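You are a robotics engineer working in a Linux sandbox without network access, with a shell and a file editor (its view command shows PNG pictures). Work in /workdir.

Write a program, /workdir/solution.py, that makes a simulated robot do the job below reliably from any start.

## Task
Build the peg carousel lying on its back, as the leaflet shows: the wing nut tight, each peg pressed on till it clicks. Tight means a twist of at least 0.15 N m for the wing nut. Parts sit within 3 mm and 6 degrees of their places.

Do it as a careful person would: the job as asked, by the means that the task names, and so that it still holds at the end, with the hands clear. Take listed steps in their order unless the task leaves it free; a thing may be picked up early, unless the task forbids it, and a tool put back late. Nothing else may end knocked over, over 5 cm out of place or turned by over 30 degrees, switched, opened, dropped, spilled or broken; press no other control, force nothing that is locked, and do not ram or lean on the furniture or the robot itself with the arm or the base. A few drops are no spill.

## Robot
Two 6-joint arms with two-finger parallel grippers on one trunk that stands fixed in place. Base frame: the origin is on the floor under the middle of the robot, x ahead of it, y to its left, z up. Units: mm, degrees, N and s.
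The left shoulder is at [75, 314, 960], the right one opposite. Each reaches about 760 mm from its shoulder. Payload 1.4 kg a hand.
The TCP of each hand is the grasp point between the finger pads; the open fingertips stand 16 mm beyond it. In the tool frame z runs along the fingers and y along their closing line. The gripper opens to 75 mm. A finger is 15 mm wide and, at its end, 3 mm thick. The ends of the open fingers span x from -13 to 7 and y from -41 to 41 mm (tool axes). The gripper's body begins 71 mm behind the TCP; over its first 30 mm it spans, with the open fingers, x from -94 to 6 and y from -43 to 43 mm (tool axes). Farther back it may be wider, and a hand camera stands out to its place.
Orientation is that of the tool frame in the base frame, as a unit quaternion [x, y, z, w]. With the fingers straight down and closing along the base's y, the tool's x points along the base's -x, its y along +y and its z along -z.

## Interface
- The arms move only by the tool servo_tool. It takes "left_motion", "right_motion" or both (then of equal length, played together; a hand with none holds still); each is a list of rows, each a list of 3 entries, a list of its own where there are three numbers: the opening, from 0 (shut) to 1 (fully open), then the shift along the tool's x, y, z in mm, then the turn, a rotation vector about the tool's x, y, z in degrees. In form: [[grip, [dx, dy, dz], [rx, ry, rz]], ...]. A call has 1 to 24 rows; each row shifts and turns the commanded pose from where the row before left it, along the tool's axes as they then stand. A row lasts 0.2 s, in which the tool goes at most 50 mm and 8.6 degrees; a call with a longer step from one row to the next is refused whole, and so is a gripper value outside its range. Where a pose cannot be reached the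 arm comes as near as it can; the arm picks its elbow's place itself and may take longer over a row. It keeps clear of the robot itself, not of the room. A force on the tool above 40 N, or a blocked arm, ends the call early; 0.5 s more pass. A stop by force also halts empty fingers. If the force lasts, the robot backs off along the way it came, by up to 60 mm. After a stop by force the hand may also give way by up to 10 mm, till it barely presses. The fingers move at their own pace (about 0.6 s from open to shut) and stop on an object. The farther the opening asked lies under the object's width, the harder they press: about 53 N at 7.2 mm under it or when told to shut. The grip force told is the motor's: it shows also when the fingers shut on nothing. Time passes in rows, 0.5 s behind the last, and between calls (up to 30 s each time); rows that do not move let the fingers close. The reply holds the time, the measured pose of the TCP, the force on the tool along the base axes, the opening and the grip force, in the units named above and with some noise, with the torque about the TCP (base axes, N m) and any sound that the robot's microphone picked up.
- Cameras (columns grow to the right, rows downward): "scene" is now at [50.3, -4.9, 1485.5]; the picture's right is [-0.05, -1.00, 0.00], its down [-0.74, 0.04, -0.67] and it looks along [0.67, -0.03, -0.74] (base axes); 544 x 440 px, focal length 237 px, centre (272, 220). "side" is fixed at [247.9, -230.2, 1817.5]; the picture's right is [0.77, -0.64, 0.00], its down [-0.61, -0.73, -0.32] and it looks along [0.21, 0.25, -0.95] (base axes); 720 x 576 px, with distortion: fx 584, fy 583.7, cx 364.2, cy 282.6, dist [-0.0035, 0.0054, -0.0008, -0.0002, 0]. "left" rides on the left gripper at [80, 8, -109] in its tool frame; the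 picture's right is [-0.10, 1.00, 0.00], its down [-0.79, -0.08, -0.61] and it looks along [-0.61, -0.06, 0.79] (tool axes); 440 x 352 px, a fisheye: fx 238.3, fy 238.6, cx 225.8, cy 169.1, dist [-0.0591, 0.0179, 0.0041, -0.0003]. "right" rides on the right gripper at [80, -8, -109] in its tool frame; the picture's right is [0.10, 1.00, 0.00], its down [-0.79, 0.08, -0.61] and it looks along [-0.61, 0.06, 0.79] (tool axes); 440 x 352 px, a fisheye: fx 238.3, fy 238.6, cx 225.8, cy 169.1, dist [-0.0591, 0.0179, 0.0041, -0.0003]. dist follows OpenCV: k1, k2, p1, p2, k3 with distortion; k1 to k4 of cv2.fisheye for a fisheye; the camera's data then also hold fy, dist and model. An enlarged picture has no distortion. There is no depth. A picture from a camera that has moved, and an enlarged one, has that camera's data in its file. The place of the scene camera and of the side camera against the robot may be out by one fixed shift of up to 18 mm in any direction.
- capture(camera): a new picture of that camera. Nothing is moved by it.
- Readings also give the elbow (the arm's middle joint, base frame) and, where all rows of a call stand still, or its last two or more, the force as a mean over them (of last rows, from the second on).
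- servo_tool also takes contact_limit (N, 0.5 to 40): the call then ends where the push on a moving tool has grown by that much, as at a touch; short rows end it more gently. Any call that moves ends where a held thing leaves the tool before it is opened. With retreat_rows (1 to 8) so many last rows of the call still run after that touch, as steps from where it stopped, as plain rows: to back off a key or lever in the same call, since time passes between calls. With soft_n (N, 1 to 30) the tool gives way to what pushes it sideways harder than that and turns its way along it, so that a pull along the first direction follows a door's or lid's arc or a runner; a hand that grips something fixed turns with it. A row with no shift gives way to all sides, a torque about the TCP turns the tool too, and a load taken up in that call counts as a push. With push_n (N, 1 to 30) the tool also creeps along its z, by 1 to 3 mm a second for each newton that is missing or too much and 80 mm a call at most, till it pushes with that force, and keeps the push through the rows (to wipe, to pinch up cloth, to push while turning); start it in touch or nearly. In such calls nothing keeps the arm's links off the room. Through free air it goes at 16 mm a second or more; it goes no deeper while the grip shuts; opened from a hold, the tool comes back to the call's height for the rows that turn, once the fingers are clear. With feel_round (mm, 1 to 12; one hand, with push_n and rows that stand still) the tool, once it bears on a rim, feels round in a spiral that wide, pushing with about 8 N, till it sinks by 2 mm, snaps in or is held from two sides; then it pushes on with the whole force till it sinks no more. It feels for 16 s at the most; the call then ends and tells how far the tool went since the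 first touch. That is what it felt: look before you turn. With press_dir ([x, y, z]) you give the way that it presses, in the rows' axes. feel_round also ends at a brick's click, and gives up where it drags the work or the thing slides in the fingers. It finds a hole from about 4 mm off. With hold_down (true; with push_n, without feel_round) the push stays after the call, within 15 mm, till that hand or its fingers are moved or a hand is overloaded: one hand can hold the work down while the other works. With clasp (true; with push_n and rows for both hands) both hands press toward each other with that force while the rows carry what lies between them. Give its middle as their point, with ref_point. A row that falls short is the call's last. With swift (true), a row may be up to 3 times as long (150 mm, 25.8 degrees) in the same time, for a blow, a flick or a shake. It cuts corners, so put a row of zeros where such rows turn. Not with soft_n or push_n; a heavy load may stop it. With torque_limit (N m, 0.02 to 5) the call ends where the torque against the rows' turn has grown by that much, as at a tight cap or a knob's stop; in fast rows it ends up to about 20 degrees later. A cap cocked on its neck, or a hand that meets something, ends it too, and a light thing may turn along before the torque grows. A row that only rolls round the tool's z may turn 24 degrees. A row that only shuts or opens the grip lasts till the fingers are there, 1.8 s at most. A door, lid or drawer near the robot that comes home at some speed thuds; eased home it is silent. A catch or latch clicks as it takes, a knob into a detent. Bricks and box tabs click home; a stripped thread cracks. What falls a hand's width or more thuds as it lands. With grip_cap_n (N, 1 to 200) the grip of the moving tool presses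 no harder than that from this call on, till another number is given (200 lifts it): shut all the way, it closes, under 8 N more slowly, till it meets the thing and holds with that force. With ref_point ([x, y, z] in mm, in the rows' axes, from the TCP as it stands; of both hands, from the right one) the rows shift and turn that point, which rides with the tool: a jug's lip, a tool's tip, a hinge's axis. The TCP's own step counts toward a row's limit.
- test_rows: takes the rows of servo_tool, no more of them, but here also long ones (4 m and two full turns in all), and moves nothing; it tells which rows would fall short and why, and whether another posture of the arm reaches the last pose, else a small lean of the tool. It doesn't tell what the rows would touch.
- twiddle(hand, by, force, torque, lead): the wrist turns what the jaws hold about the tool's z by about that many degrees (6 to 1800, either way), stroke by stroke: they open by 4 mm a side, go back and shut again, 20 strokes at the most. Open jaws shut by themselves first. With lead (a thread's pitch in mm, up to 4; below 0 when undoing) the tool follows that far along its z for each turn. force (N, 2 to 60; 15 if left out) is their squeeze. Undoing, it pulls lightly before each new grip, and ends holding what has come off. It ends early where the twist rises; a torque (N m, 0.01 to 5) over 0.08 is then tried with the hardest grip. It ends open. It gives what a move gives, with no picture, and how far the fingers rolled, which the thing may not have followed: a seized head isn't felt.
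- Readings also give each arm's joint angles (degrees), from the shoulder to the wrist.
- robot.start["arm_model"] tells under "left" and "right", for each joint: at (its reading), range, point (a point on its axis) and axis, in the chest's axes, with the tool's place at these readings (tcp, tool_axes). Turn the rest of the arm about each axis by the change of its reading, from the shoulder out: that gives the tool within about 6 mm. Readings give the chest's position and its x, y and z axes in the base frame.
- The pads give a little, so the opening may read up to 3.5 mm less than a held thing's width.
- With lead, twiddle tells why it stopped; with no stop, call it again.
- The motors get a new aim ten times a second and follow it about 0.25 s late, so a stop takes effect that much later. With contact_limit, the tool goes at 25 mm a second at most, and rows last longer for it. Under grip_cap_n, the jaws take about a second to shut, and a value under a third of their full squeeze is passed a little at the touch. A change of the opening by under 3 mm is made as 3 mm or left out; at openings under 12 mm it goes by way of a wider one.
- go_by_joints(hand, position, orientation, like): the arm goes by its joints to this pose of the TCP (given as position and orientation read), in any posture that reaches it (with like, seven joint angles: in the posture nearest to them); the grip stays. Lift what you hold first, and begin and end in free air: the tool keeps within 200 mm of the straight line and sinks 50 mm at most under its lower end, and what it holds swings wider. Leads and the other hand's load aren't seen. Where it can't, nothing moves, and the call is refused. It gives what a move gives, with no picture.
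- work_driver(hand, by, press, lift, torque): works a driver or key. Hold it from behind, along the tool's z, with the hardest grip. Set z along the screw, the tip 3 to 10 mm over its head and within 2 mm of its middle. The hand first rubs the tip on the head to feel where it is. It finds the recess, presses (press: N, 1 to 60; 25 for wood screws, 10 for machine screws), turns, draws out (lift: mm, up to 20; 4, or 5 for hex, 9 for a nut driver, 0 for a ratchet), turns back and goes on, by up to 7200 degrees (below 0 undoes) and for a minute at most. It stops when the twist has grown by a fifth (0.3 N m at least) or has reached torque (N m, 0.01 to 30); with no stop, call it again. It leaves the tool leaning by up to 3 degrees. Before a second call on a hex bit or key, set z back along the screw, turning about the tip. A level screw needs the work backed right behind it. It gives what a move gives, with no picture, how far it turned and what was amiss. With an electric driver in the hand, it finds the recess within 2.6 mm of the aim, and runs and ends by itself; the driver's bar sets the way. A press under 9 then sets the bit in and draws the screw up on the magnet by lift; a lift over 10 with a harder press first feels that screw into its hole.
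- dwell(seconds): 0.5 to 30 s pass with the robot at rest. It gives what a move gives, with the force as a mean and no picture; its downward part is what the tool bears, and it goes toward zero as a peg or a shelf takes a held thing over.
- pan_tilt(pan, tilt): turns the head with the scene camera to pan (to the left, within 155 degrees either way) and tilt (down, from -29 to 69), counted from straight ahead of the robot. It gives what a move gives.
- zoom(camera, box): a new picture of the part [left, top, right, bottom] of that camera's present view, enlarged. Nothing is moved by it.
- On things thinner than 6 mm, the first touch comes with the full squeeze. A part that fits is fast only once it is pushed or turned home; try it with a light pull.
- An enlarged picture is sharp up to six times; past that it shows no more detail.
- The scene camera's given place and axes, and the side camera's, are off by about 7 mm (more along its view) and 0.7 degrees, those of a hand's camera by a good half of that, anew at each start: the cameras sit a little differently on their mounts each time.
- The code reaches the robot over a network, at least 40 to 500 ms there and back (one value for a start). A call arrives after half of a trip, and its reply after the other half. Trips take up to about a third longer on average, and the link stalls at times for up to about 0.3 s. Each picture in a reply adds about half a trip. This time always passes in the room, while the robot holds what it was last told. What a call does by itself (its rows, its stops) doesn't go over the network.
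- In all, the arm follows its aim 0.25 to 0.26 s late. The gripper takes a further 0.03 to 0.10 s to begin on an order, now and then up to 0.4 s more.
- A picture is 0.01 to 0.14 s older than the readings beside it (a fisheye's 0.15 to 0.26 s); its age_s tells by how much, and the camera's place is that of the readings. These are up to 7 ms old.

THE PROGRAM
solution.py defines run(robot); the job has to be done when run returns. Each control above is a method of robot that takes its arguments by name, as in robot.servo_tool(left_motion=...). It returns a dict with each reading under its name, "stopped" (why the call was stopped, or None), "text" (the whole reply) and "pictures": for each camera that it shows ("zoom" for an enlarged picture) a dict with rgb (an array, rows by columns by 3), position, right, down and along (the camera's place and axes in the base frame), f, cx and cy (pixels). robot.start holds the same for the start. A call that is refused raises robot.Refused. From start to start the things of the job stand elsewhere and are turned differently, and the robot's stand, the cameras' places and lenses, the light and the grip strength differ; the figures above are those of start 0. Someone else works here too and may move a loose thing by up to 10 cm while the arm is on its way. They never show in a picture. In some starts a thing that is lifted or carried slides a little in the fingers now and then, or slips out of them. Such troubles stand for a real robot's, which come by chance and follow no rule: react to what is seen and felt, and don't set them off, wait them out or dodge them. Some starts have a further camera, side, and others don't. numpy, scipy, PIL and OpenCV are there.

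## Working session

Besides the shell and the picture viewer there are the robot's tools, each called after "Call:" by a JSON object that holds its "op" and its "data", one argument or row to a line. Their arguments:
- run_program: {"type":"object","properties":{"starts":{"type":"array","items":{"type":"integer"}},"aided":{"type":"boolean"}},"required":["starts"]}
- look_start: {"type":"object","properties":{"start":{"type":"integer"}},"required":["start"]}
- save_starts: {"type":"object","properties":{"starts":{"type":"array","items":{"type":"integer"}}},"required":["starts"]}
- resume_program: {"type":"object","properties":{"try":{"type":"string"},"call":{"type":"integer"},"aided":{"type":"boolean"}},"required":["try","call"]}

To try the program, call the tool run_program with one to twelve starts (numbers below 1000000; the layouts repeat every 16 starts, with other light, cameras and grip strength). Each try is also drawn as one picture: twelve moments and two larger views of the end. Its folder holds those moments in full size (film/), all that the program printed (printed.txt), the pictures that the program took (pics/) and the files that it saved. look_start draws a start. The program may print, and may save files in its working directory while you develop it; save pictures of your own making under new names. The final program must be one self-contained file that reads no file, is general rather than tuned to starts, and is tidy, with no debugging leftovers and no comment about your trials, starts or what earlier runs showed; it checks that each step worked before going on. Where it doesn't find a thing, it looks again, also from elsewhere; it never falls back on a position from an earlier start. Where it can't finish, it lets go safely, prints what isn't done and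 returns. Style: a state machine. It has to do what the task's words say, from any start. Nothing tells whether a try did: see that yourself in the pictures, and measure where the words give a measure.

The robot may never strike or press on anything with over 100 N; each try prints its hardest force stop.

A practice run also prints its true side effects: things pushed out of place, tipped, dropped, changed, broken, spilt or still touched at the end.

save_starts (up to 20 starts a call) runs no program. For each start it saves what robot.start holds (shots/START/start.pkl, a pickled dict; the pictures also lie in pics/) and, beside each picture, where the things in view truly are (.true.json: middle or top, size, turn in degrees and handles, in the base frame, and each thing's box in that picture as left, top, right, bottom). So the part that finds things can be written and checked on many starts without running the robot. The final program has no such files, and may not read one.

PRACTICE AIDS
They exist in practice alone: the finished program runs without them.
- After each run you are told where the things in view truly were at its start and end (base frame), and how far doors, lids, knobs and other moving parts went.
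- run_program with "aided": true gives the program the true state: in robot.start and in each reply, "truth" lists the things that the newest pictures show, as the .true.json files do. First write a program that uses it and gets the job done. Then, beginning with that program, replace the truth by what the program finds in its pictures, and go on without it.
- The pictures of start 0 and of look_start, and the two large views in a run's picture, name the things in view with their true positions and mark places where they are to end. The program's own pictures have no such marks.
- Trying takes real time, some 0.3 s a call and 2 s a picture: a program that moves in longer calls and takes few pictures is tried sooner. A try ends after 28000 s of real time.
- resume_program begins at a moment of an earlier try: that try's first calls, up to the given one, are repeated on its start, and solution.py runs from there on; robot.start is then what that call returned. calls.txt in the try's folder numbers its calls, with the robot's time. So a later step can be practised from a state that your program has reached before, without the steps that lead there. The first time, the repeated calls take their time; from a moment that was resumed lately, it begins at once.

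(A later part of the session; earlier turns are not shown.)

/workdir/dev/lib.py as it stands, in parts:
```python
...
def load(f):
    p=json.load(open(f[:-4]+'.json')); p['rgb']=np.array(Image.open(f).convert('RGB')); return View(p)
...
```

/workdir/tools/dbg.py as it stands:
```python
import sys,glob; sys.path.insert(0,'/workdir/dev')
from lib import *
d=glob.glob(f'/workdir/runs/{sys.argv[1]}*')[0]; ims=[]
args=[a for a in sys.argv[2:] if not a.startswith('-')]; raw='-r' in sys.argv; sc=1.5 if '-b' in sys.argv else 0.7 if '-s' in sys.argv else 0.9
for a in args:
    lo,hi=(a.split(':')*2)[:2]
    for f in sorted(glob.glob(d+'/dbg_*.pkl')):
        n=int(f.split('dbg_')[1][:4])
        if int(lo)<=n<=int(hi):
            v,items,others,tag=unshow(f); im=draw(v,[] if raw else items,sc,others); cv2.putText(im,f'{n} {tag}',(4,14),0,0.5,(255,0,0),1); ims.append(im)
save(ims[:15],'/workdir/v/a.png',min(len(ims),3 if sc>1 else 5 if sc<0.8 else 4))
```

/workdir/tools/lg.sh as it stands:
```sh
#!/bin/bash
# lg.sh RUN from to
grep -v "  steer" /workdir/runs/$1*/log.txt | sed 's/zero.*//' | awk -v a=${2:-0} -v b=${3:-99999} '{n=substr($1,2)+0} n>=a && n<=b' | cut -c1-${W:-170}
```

```bash
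cd /workdir && sed -i 's|runs/\$1\*/log.txt|runs/$1*/log.txt|' tools/lg.sh && W=200 tools/lg.sh 026_start1 | grep -v "STATE\|reset\|grasp error\|width" | awk '{n=substr($1,2)+0} n>=690' | head -70; echo; W=200 tools/lg.sh 026_start2 | grep -v "STATE\|reset\|grasp error\|width" | tail -42
```

```text
[703] measure 0.79 92 0.86 73 held [ 0.5  0.  53.7] off [ 0.3 -2.6 17.2] [-1.4 -0.3  0.5] base 727.61 [1.6 3.7] 
[703] landing [-2.2  0.6] [-0.4  0.6  0.5]
[718] measure 0.79 94 0.86 72 held [ 0.6  0.  53.5] off [ 0.4 -2.5 16.8] [-0.9 -0.2  0.4] base 728.28 [1.7 3.7] 
[718] landing [-2.   0.5] [-0.   0.6  0.5]
[733] measure 0.80 93 0.85 72 held [ 0.6  0.1 53.4] off [ 0.6 -2.7 16.1] [-0.3 -0.2  0.3] base 728.80 [1.1 3.8] 
[733] landing [-1.5  0. ] [0.5 0.5 0.4]
[734] entered [ 0.1 -1.5 15. ] [-3.5 -2.   7. ]
[735] measure 0.79 94 0.85 73 held [ 0.7  0.1 53.2] off [ 0.9 -2.6 15.4] [-0.2  0.2  0.2] base 728.95 [1.3 3.6] 
[735] force [-3.5 -2.   7. ]
[751] measure 0.78 94 0.86 73 held [ 0.6  0.  53.6] off [ 0.6 -2.6 15.9] [-1.1 -0.4  0.5] base 729.39 [1.4 3.7] 
[751] landing [-1.3 -0. ] [-0.3  0.3  0.5]
[766] measure 0.77 96 0.86 73 held [ 0.5  0.  53.8] off [ 1.2 -2.4 16.2] [-1.3 -0.6  0. ] base 729.08 [1.7 3.8] 
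[766] landing [-0.9  0.3] [-0.5  0.2  0.1]
[767] entered [ 0.9 -1.5 14.4] [-3.5 -2.1  6.9]
[768] measure 0.78 95 0.85 72 held [ 0.5  0.  53.6] off [ 1.6 -2.4 15.1] [-0.9 -0.   0.1] base 729.01 [1.6 3.6] 
[768] force [-3.5 -2.1  6.9]
[768] TROUBLE the peg will not go down

[57] measure 0.82 847 0.80 166 held [30.2 -0.3 22.2] off [ 9.4  9.4 30. ] [ 0.8 -1.6  0.1] base 740.13 [0.  0.1] 
[65] measure 0.82 872 0.83 125 held [31.6 -0.  20. ] off [-1.4 -2.6 19. ] [-0.6  1.   0.3] base 741.07 [0.3 0.1] 
[65] landing [-1.2  0.8] [0.3 1.  0.3]
[72] measure 0.82 876 0.77 145 held [31.6  0.2 19.1] off [-0.9 -2.2 17.7] [-0.1 -0.7 -0. ] base 740.92 [0.3 0.2] 
[72] landing [-0.7  0.6] [ 0.7 -0.7 -0. ]
[73] entered [-0.5  1.8  9.2] [-2.2  1.9  2.2]
[75] measure 0.81 883 0.76 150 held [30.6  0.2 20.7] off [ 0.8  0.6 -0.8] [ 0.6 -1.7 -0.7] base 740.36 [0.3 0. ] 
[75] force [-3.5  2.5  1.5]
[78] plan arm [2.8] [400.3 -89.6] -4.71 site [405. -81.] 12.70 edge 278.03
[82] sight 0.95 332 raw [ 3.2  0.4 -0.3] now [5.4 0.2] 1.14 
[82] grasp arm [409.4 241.6] 2.86 [  0. -28.   0.]
[84] sight 0.96 332 raw [ 0.1 -0.9 -0.7] now [ 0.6 -0.6] -0.05 
[92] measure 0.65 766 0.59 90 held [35.4  0.1  5. ] off [-5.9 -0.2 32.1] [ 0.1  8.3 -0. ] base 739.85 [-1.3 -0.2] 
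[99] measure 0.69 934 0.53 89 held [35.7  0.3  5.3] off [ 0.9  1.8 13.2] [ 0.5 -0.6  0.5] base 740.73 [-0.4  0.2] 
[99] landing [0.1 2.6] [ 0.7 -0.4  0.5]
[104] measure 0.68 976 0.57 92 held [35.6  0.2  5.4] off [ 1.  -2.9 16.2] [-0.9 -0.6  0.8] base 740.60 [-0.2  0.2] 
[104] landing [-0.5 -1.4] [-0.5 -0.2  0.8]
[108] measure 0.68 970 0.58 90 held [36.3  0.5  3.1] off [-0.7 -2.  17.6] [-0.6  0.4 -0.7] base 740.54 [-0.2  0.1] 
[108] landing [-2.6 -0.1] [-0.1  0.9 -0.7]
[111] measure 0.68 972 0.61 105 held [37.   0.7  2.3] off [ 0.8 -1.7 18.4] [ 0.1 -0.4 -0.2] base 740.64 [-0.1  0.1] 
[111] landing [-1.4  0.5] [ 0.7  0.2 -0.2]
[115] measure 0.67 971 0.64 97 held [36.8  0.7  2.1] off [ 1.9 -1.3 17.8] [ 0.2 -0.5  0.4] base 740.35 [-0.2  0.2] 
[115] landing [-0.2  0.7] [0.7 0.1 0.4]
[116] entered [-0.1 -1.  13.4] [-0.7  0.7  5.1]
[117] measure 0.68 947 0.60 90 held [36.3  0.4  4.2] off [ 2.5 -0.7 12.9] [ 0.2 -0.9  0.1] base 739.39 [-0.2 -0. ] 
[117] force [-0.7  0.7  5.1]
[122] measure 0.70 950 0.57 77 held [35.7  0.6  3.9] off [ 1.4 -0.7 13.5] [ 0.5  0.2 -0.4] base 740.58 [-0.2  0.1] 
[122] landing [0.6 0.1] [ 0.8  0.4 -0.4]
[123] entered [ 1.  -0.2 12.1] [-1.4  1.6  3.4]
[124] measure 0.70 944 0.59 78 held [36.8  0.9  3.3] off [-0.  -0.3 13. ] [ 1.  -0.4 -0.4] base 739.49 [-0.1  0. ] 
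[124] force [-1.4  1.6  3.4]
[135] measure 0.67 937 0.59 88 held [37.1  1.2  3.4] off [ 0.5 -0.1 13.3] [ 0.1 -0.9  0.8] base 740.57 [-0.1  0.1] 
[135] landing [-0.3  0.7] [ 0.3 -0.7  0.8]
[136] entered [ 0.6  0.8 11.8] [-2.8  3.2  3.9]
[137] measure 0.68 944 0.62 89 held [36.6  0.8  4. ] off [ 1.1 -0.5 12.7] [ 0.1 -1.   1. ] base 739.42 [-0.   0.1] 
[137] force [-2.8  3.2  3.9]
[148] measure 0.70 950 0.49 91 held [36.4  1.9  4.5] off [ 0.7 -0.  12.6] [ 0.  -0.1 -0.3] base 740.55 [-0.2  0.1] 
[148] landing [0.1 0.5] [ 0.2  0.  -0.3]
[149] entered [ 0.1  0.9 10.4] [-5.4  6.   3.9]
[150] measure 0.72 937 0.47 103 held [38.5  1.6  4.5] off [-1.8  0.1 10.1] [ 0.1 -1.2 -0.2] base 739.66 [-0.1  0.1] 
[150] force [-5.4  6.   3.9]
[150] TROUBLE the arm will not go down
```

```bash
cd /workdir && W=200 tools/lg.sh 026_start1 | grep "reset" | head -12; W=200 tools/lg.sh 026_start1 | grep -v "STATE\|reset\|grasp error\|width" | awk '{n=substr($1,2)+0} n>=330 && n<690' | grep -v "sight 0.[78].* 1[0-9][0-9] raw" | tail -52; python tools/dbg.py 026_start2 84 92 99 117 && cp v/a.png v/b.png && python tools/dbg.py 026_start1 590:660 -s
```

```text
[14] reset [ 0.   0.1 -0.3  0.2 -0.  -0.1] 24.40
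[18] reset [ 0. -0.  0.  0.  0.  0.] 32.20
[43] reset [-0.1  0.  -0.2  0.1  0.1  0.1] 72.00
[47] reset [-0.  -0.   0.   0.  -0.   0.1] 84.00
[75] reset [-0.  -0.1  0.1 -0.   0.  -0. ] 124.20
[110] reset [-0.  -0.   0.1 -0.   0.  -0. ] 170.00
[139] reset [-0. -0.  0. -0. -0. -0.] 207.30
[169] reset [-0.  -0.   0.1 -0.  -0.   0.1] 250.90
[184] reset [-0.1  0.1 -0.1  0.2  0.  -0.1] 278.80
[215] reset [-0. -0.  0. -0. -0. -0.] 328.00
[249] reset [ 0.1 -0.   0.  -0.   0.   0. ] 378.30
[252] reset [-0.   0.2 -0.5  0.2  0.1 -0. ] 384.30
[402] twists [ 8.  6. 12.  9.  8. 11.] force [ 2.1  1.8 23.1] z 772.01
[408] sight 0.74 200 raw [-0.3  0.3 -0.5] now [-0.3  0.3] -0.39 
[416] twists [ 7.  7. 10.  8.  8.  9.] force [ 2.4  0.4 22.6] z 771.48
[422] sight 0.75 200 raw [-0.4 -0.  -0.4] now [-0.4 -0. ] -0.21 
[433] twists [ 6.  9.  8. 13. 11. 10.] force [ 3.3  1.8 22.1] z 771.12
[439] sight 0.73 200 raw [-0.5 -0.8 -0.9] now [-0.5 -0.8] -0.30 
[449] twists [ 9.  6.  8.  9. 12. 10.] force [ 2.2  2.6 22. ] z 770.26
[455] sight 0.68 200 raw [-0.7 -0.2 -0.5] now [-0.7 -0.2] -0.21 
[464] twists [11.  9. 11.  6. 10. 10.] force [-0.1 -1.5 21.1] z 769.81
[479] twists [ 5. 12.  7.  9.  9. 10.] force [ 2.2  1.6 22.5] z 769.08
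[485] sight 0.69 200 raw [-2.  -0.8 -0.6] now [-2.  -0.8] -0.02 
[493] twists [ 4.  8. 11.  7. 11. 11.] force [ 3.1  3.8 21.8] z 768.46
[499] sight 0.69 200 raw [-0.1  0.2 -0.6] now [-0.1  0.2] -0.21 
[509] twists [ 5.  8.  5.  6. 11.  9.] force [ 2.3  1.2 21.1] z 767.82
[515] sight 0.68 200 raw [-0.8 -0.9 -0.9] now [-0.8 -0.9] -0.23 
[521] twists [ 6. 11.  9. 24. 29. 33.] force [-0.5 -0.9 22.6] z 766.93
[532] spot 1 [0.83]
[532] spot 2 [0.89, 0.9, 0.91, 0.92, 0.94, 0.96]
[532] spot 3 []
[532] spot 1 []
[532] spot 4 []
[532] plan peg [0.  inf 0.  1.6 2.2 0. ] [381.5 -22.3] -158.74 site [414. -36.] 139.10 edge 274.00
[536] sight 0.85 307 raw [-12.9   4.4   1.3] now [-12.1   3.6] 2.68 
[540] sight 0.92 139 raw [-4.   2.9 -5.2] now [3.8 1.8] 2.50 
[540] grasp peg [ 377.  -245.8] 0.00 [0. 0. 0.]
[550] measure 0.68 140 0.89 70 held [ 0.6  0.4 53.4] off [-9.   6.4 38.2] [ 0.4 -3.8 -1.4] base 731.27 [0.9 3.2] 
[560] measure 0.69 120 0.87 70 held [ 0.5  0.2 53.7] off [ 2.6 -3.9 15.6] [-1.1 -1.4 -0.7] base 730.77 [1.4 3.5] 
[560] landing [ 0.7 -1.5] [-0.3 -0.8 -0.7]
[563] measure 0.72 92 0.87 71 held [ 0.5  0.1 53.5] off [ 1.3 -1.9 16.7] [-1.  -1.5 -0.6] base 729.71 [1.5 3.6] 
[563] landing [-0.9  1.1] [-0.1 -0.7 -0.6]
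[578] measure 0.75 93 0.87 71 held [ 0.4  0.  53.7] off [ 0.7 -2.7 16.3] [-0.8 -0.9 -0.5] base 729.12 [1.3 3.7] 
[578] landing [-1.5  0.1] [ 0.1 -0.2 -0.5]
[593] measure 0.78 94 0.86 74 held [ 0.5  0.  53.5] off [ 1.2 -2.6 16.3] [-1.1 -1.2 -0.5] base 729.10 [1.8 3.7] 
[593] landing [-0.9  0.2] [-0.2 -0.4 -0.5]
[594] entered [ 0.8 -2.3 14.8] [-3.2 -1.8  7.2]
[595] measure 0.80 95 0.86 73 held [ 0.5 -0.  53.6] off [ 1.3 -2.6 15.7] [-0.7 -0.7 -0.4] base 728.32 [1.7 3.6] 
[595] force [-3.2 -1.8  7.2]
[611] measure 0.77 95 0.85 72 held [ 0.5  0.  53.5] off [ 0.8 -2.9 16.5] [ 0.1 -0.7 -0.1] base 728.74 [0.7 3.7] 
[611] landing [-1.4  0.2] [ 1.   0.  -0.1]
[625] measure 0.77 95 0.86 72 held [ 0.4  0.  54. ] off [ 1.  -2.8 17. ] [-1.2 -0.5  0.3] base 727.84 [1.  3.7] 
[625] landing [-1.4  0.4] [-0.3  0.4  0.3]
[640] measure 0.73 96 0.88 73 held [ 0.3  0.  54.1] off [ 1.1 -2.8 16.7] [-1.  -0.1  0.3] base 727.88 [1.  3.7] 
[640] landing [-1.1  0.2] [-0.1  0.7  0.4]
[641] entered [ 0.5 -2.2 15.5] [-3.3 -2.5  6.9]
[642] measure 0.78 98 0.85 73 held [ 0.5  0.1 53.5] off [ 0.9 -2.9 17.2] [-0.6 -0.2  0.2] base 726.69 [1.  3.8] 
[642] force [-3.3 -2.5  6.9]
[658] measure 0.77 95 0.86 72 held [ 0.4  0.  53.7] off [ 0.4 -2.8 17.7] [-1.1 -0.3  0.4] base 727.17 [1.  3.8] 
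[658] landing [-2.2  0.7] [-0.   0.6  0.5]
[673] measure 0.77 95 0.86 72 held [ 0.4  0.1 53.9] off [ 0.5 -2.8 17.2] [-1.2 -0.1  0.3] base 727.44 [1.2 3.7] 
[673] landing [-2.   0.4] [-0.2  0.7  0.4]
[688] measure 0.80 94 0.88 72 held [ 0.5  0.1 53.7] off [ 0.3 -2.7 17.3] [-0.9 -0.1  0.3] base 727.51 [1.4 3.8] 
[688] landing [-2.1  0.5] [0.1 0.7 0.4]
```

View /workdir/v/b.png

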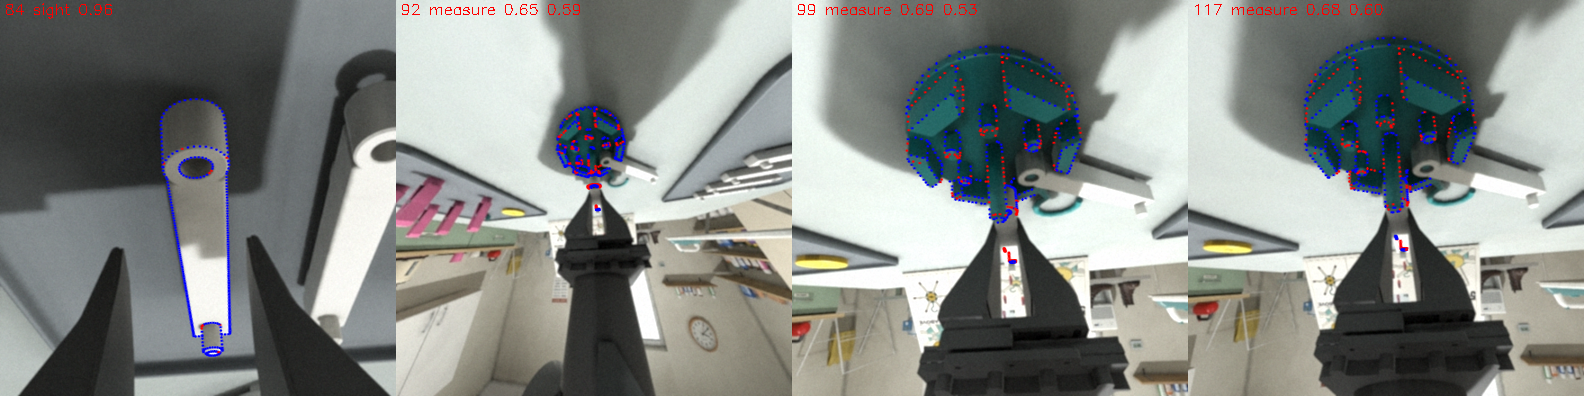

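View /workdir/v/a.png

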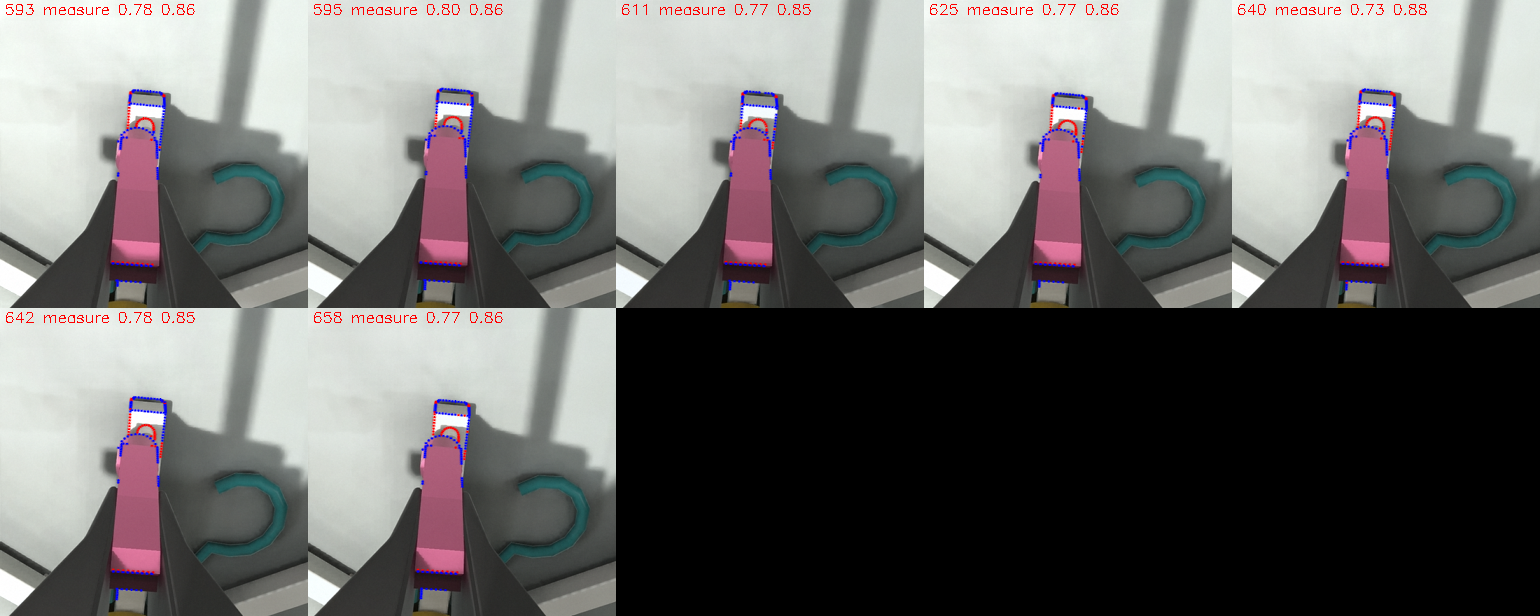

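```bash
cd /workdir && python - <<'E'
import json,glob
t=json.load(open(glob.glob('shots/1/pics/*scene.true.json')[0])); print([k for k in t]); 
for x in t['things']:
    if x['name'] in('carousel hub','swivel peg','carousel arm'): print(x)
E
ls runs/026_start1/ | grep ck_ | tr '\n' ' ' | cut -c1-1500; grep -n "grasp error" runs/026_start1/log.txt | tail -3; tail -3 runs/026_start1/calls.txt
```

```text
['time_s', 'things']
{'name': 'carousel hub', 'centre': [491.0, -51.0, 761.0], 'size': [82.0, 156.0, 45.0], 'yaw': -141.0, 'tilt': 0, 'foot_top_z': [739.0, 784.0], 'box': [255, 203, 286, 231]}
{'name': 'carousel arm', 'centre': [372.0, 279.0, 758.0], 'size': [112.0, 14.0, 28.0], 'yaw': -100.0, 'tilt': 0, 'foot_top_z': [744.0, 772.0], 'box': [168, 248, 200, 254]}
{'name': 'carousel arm', 'centre': [414.0, 272.0, 758.0], 'size': [112.0, 14.0, 28.0], 'yaw': -100.0, 'tilt': 0, 'foot_top_z': [744.0, 772.0], 'box': [172, 237, 193, 243]}
{'name': 'carousel arm', 'centre': [456.0, 264.0, 758.0], 'size': [112.0, 14.0, 28.0], 'yaw': -100.0, 'tilt': 0, 'foot_top_z': [744.0, 772.0], 'box': [175, 227, 192, 232]}
{'name': 'carousel arm', 'centre': [499.0, 257.0, 758.0], 'size': [112.0, 14.0, 28.0], 'yaw': -100.0, 'tilt': 0, 'foot_top_z': [744.0, 772.0], 'box': [179, 217, 194, 223]}
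{'name': 'carousel arm', 'centre': [541.0, 250.0, 758.0], 'size': [112.0, 14.0, 28.0], 'yaw': -100.0, 'tilt': 0, 'foot_top_z': [744.0, 772.0], 'box': [182, 208, 195, 214]}
{'name': 'carousel arm', 'centre': [583.0, 243.0, 758.0], 'size': [112.0, 14.0, 28.0], 'yaw': -100.0, 'tilt': 0, 'foot_top_z': [744.0, 772.0], 'box': [185, 200, 198, 205]}
{'name': 'swivel peg', 'centre': [390.0, -245.0, 781.0], 'size': [18.0, 15.0, 74.0], 'yaw': -90.0, 'tilt': 0, 'foot_top_z': [744.0, 817.0], 'box': [323, 222, 330, 235]}
{'name': 'swivel peg', 'centre': [390.0, -320.0, 781.0], 'size': [18.0, 15.0, 74.0], 'yaw': -90.0, 'tilt': 0, 'foot_top_z': [744.0, 817.0], 'box': [345, 220, 351, 231]}
{'name': 'swivel peg', 'centre': [390.0, -395.0, 781.0], 'size': [18.0, 15.0, 74.0], 'yaw': -90.0, 'tilt': 0, 'foot_top_z': [744.0, 817.0], 'box': [361, 218, 372, 231]}
{'name': 'swivel peg', 'centre': [460.0, -245.0, 781.0], 'size': [18.0, 15.0, 74.0], 'yaw': -90.0, 'tilt': 0, 'foot_top_z': [744.0, 817.0], 'box': [319, 211, 325, 219]}
{'name': 'swivel peg', 'centre': [460.0, -320.0, 781.0], 'size': [18.0, 15.0, 74.0], 'yaw': -90.0, 'tilt': 0, 'foot_top_z': [744.0, 817.0]}
{'name': 'swivel peg', 'centre': [460.0, -395.0, 781.0], 'size': [18.0, 15.0, 74.0], 'yaw': -90.0, 'tilt': 0, 'foot_top_z': [744.0, 817.0], 'box': [356, 202, 365, 216]}
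ck_0000.pkl ck_0011.pkl ck_0015.pkl ck_0032.pkl ck_0040.pkl ck_0044.pkl ck_0058.pkl ck_0061.pkl ck_0066.pkl ck_0069.pkl ck_0072.pkl ck_0085.pkl ck_0088.pkl ck_0101.pkl ck_0104.pkl ck_0107.pkl ck_0117.pkl ck_0119.pkl ck_0131.pkl ck_0134.pkl ck_0137.pkl ck_0148.pkl ck_0150.pkl ck_0160.pkl ck_0163.pkl ck_0166.pkl ck_0181.pkl ck_0196.pkl ck_0199.pkl ck_0206.pkl ck_0209.pkl ck_0212.pkl ck_0223.pkl ck_0226.pkl ck_0232.pkl ck_0235.pkl ck_0238.pkl ck_0246.pkl ck_0250.pkl ck_0259.pkl ck_0262.pkl ck_0266.pkl ck_0269.pkl ck_0272.pkl ck_0282.pkl ck_0285.pkl ck_0294.pkl ck_0298.pkl ck_0303.pkl ck_0307.pkl ck_0312.pkl ck_0316.pkl ck_0319.pkl ck_0322.pkl ck_0325.pkl ck_0330.pkl ck_0345.pkl ck_0359.pkl ck_0374.pkl ck_0389.pkl ck_0404.pkl ck_0418.pkl ck_0435.pkl ck_0451.pkl ck_0466.pkl ck_0481.pkl ck_0495.pkl ck_0511.pkl ck_0524.pkl ck_0532.pkl ck_0537.pkl ck_0548.pkl ck_0550.pkl ck_0593.pkl ck_0596.pkl ck_0640.pkl ck_0643.pkl ck_0733.pkl ck_0736.pkl ck_0766.pkl ck_0768.pkl 
451:[501] grasp error [0.  0.3 1.5] [-0.   0.   0.2]
459:[516] grasp error [-0.9  0.1 -0.7] [-0.1  0.1  0.2]
484:[547] grasp error [-0.9  0.2  1.3] [-0.1  0.  -0.1]
766 1147.0 s zoom
767 1148.7 s servo_tool
768 1148.8 s zoom
```

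```bash
cd /workdir && ls runs/026_start2/film; python tools/dbg.py 026_start2 104 150 -b -r; python - <<'E'
from PIL import Image
import glob
a=Image.open('/workdir/v/a.png'); print(a.size)
f=Image.open('/workdir/runs/026_start2/film.png'); print(f.size)
E
```

```text
00_0s.png
01_17s.png
02_43s.png
03_63s.png
04_88s.png
05_105s.png
06_127s.png
07_151s.png
08_179s.png
09_213s.png
10_251s.png
11_284s.png
(1320, 660)
(1280, 1000)
```

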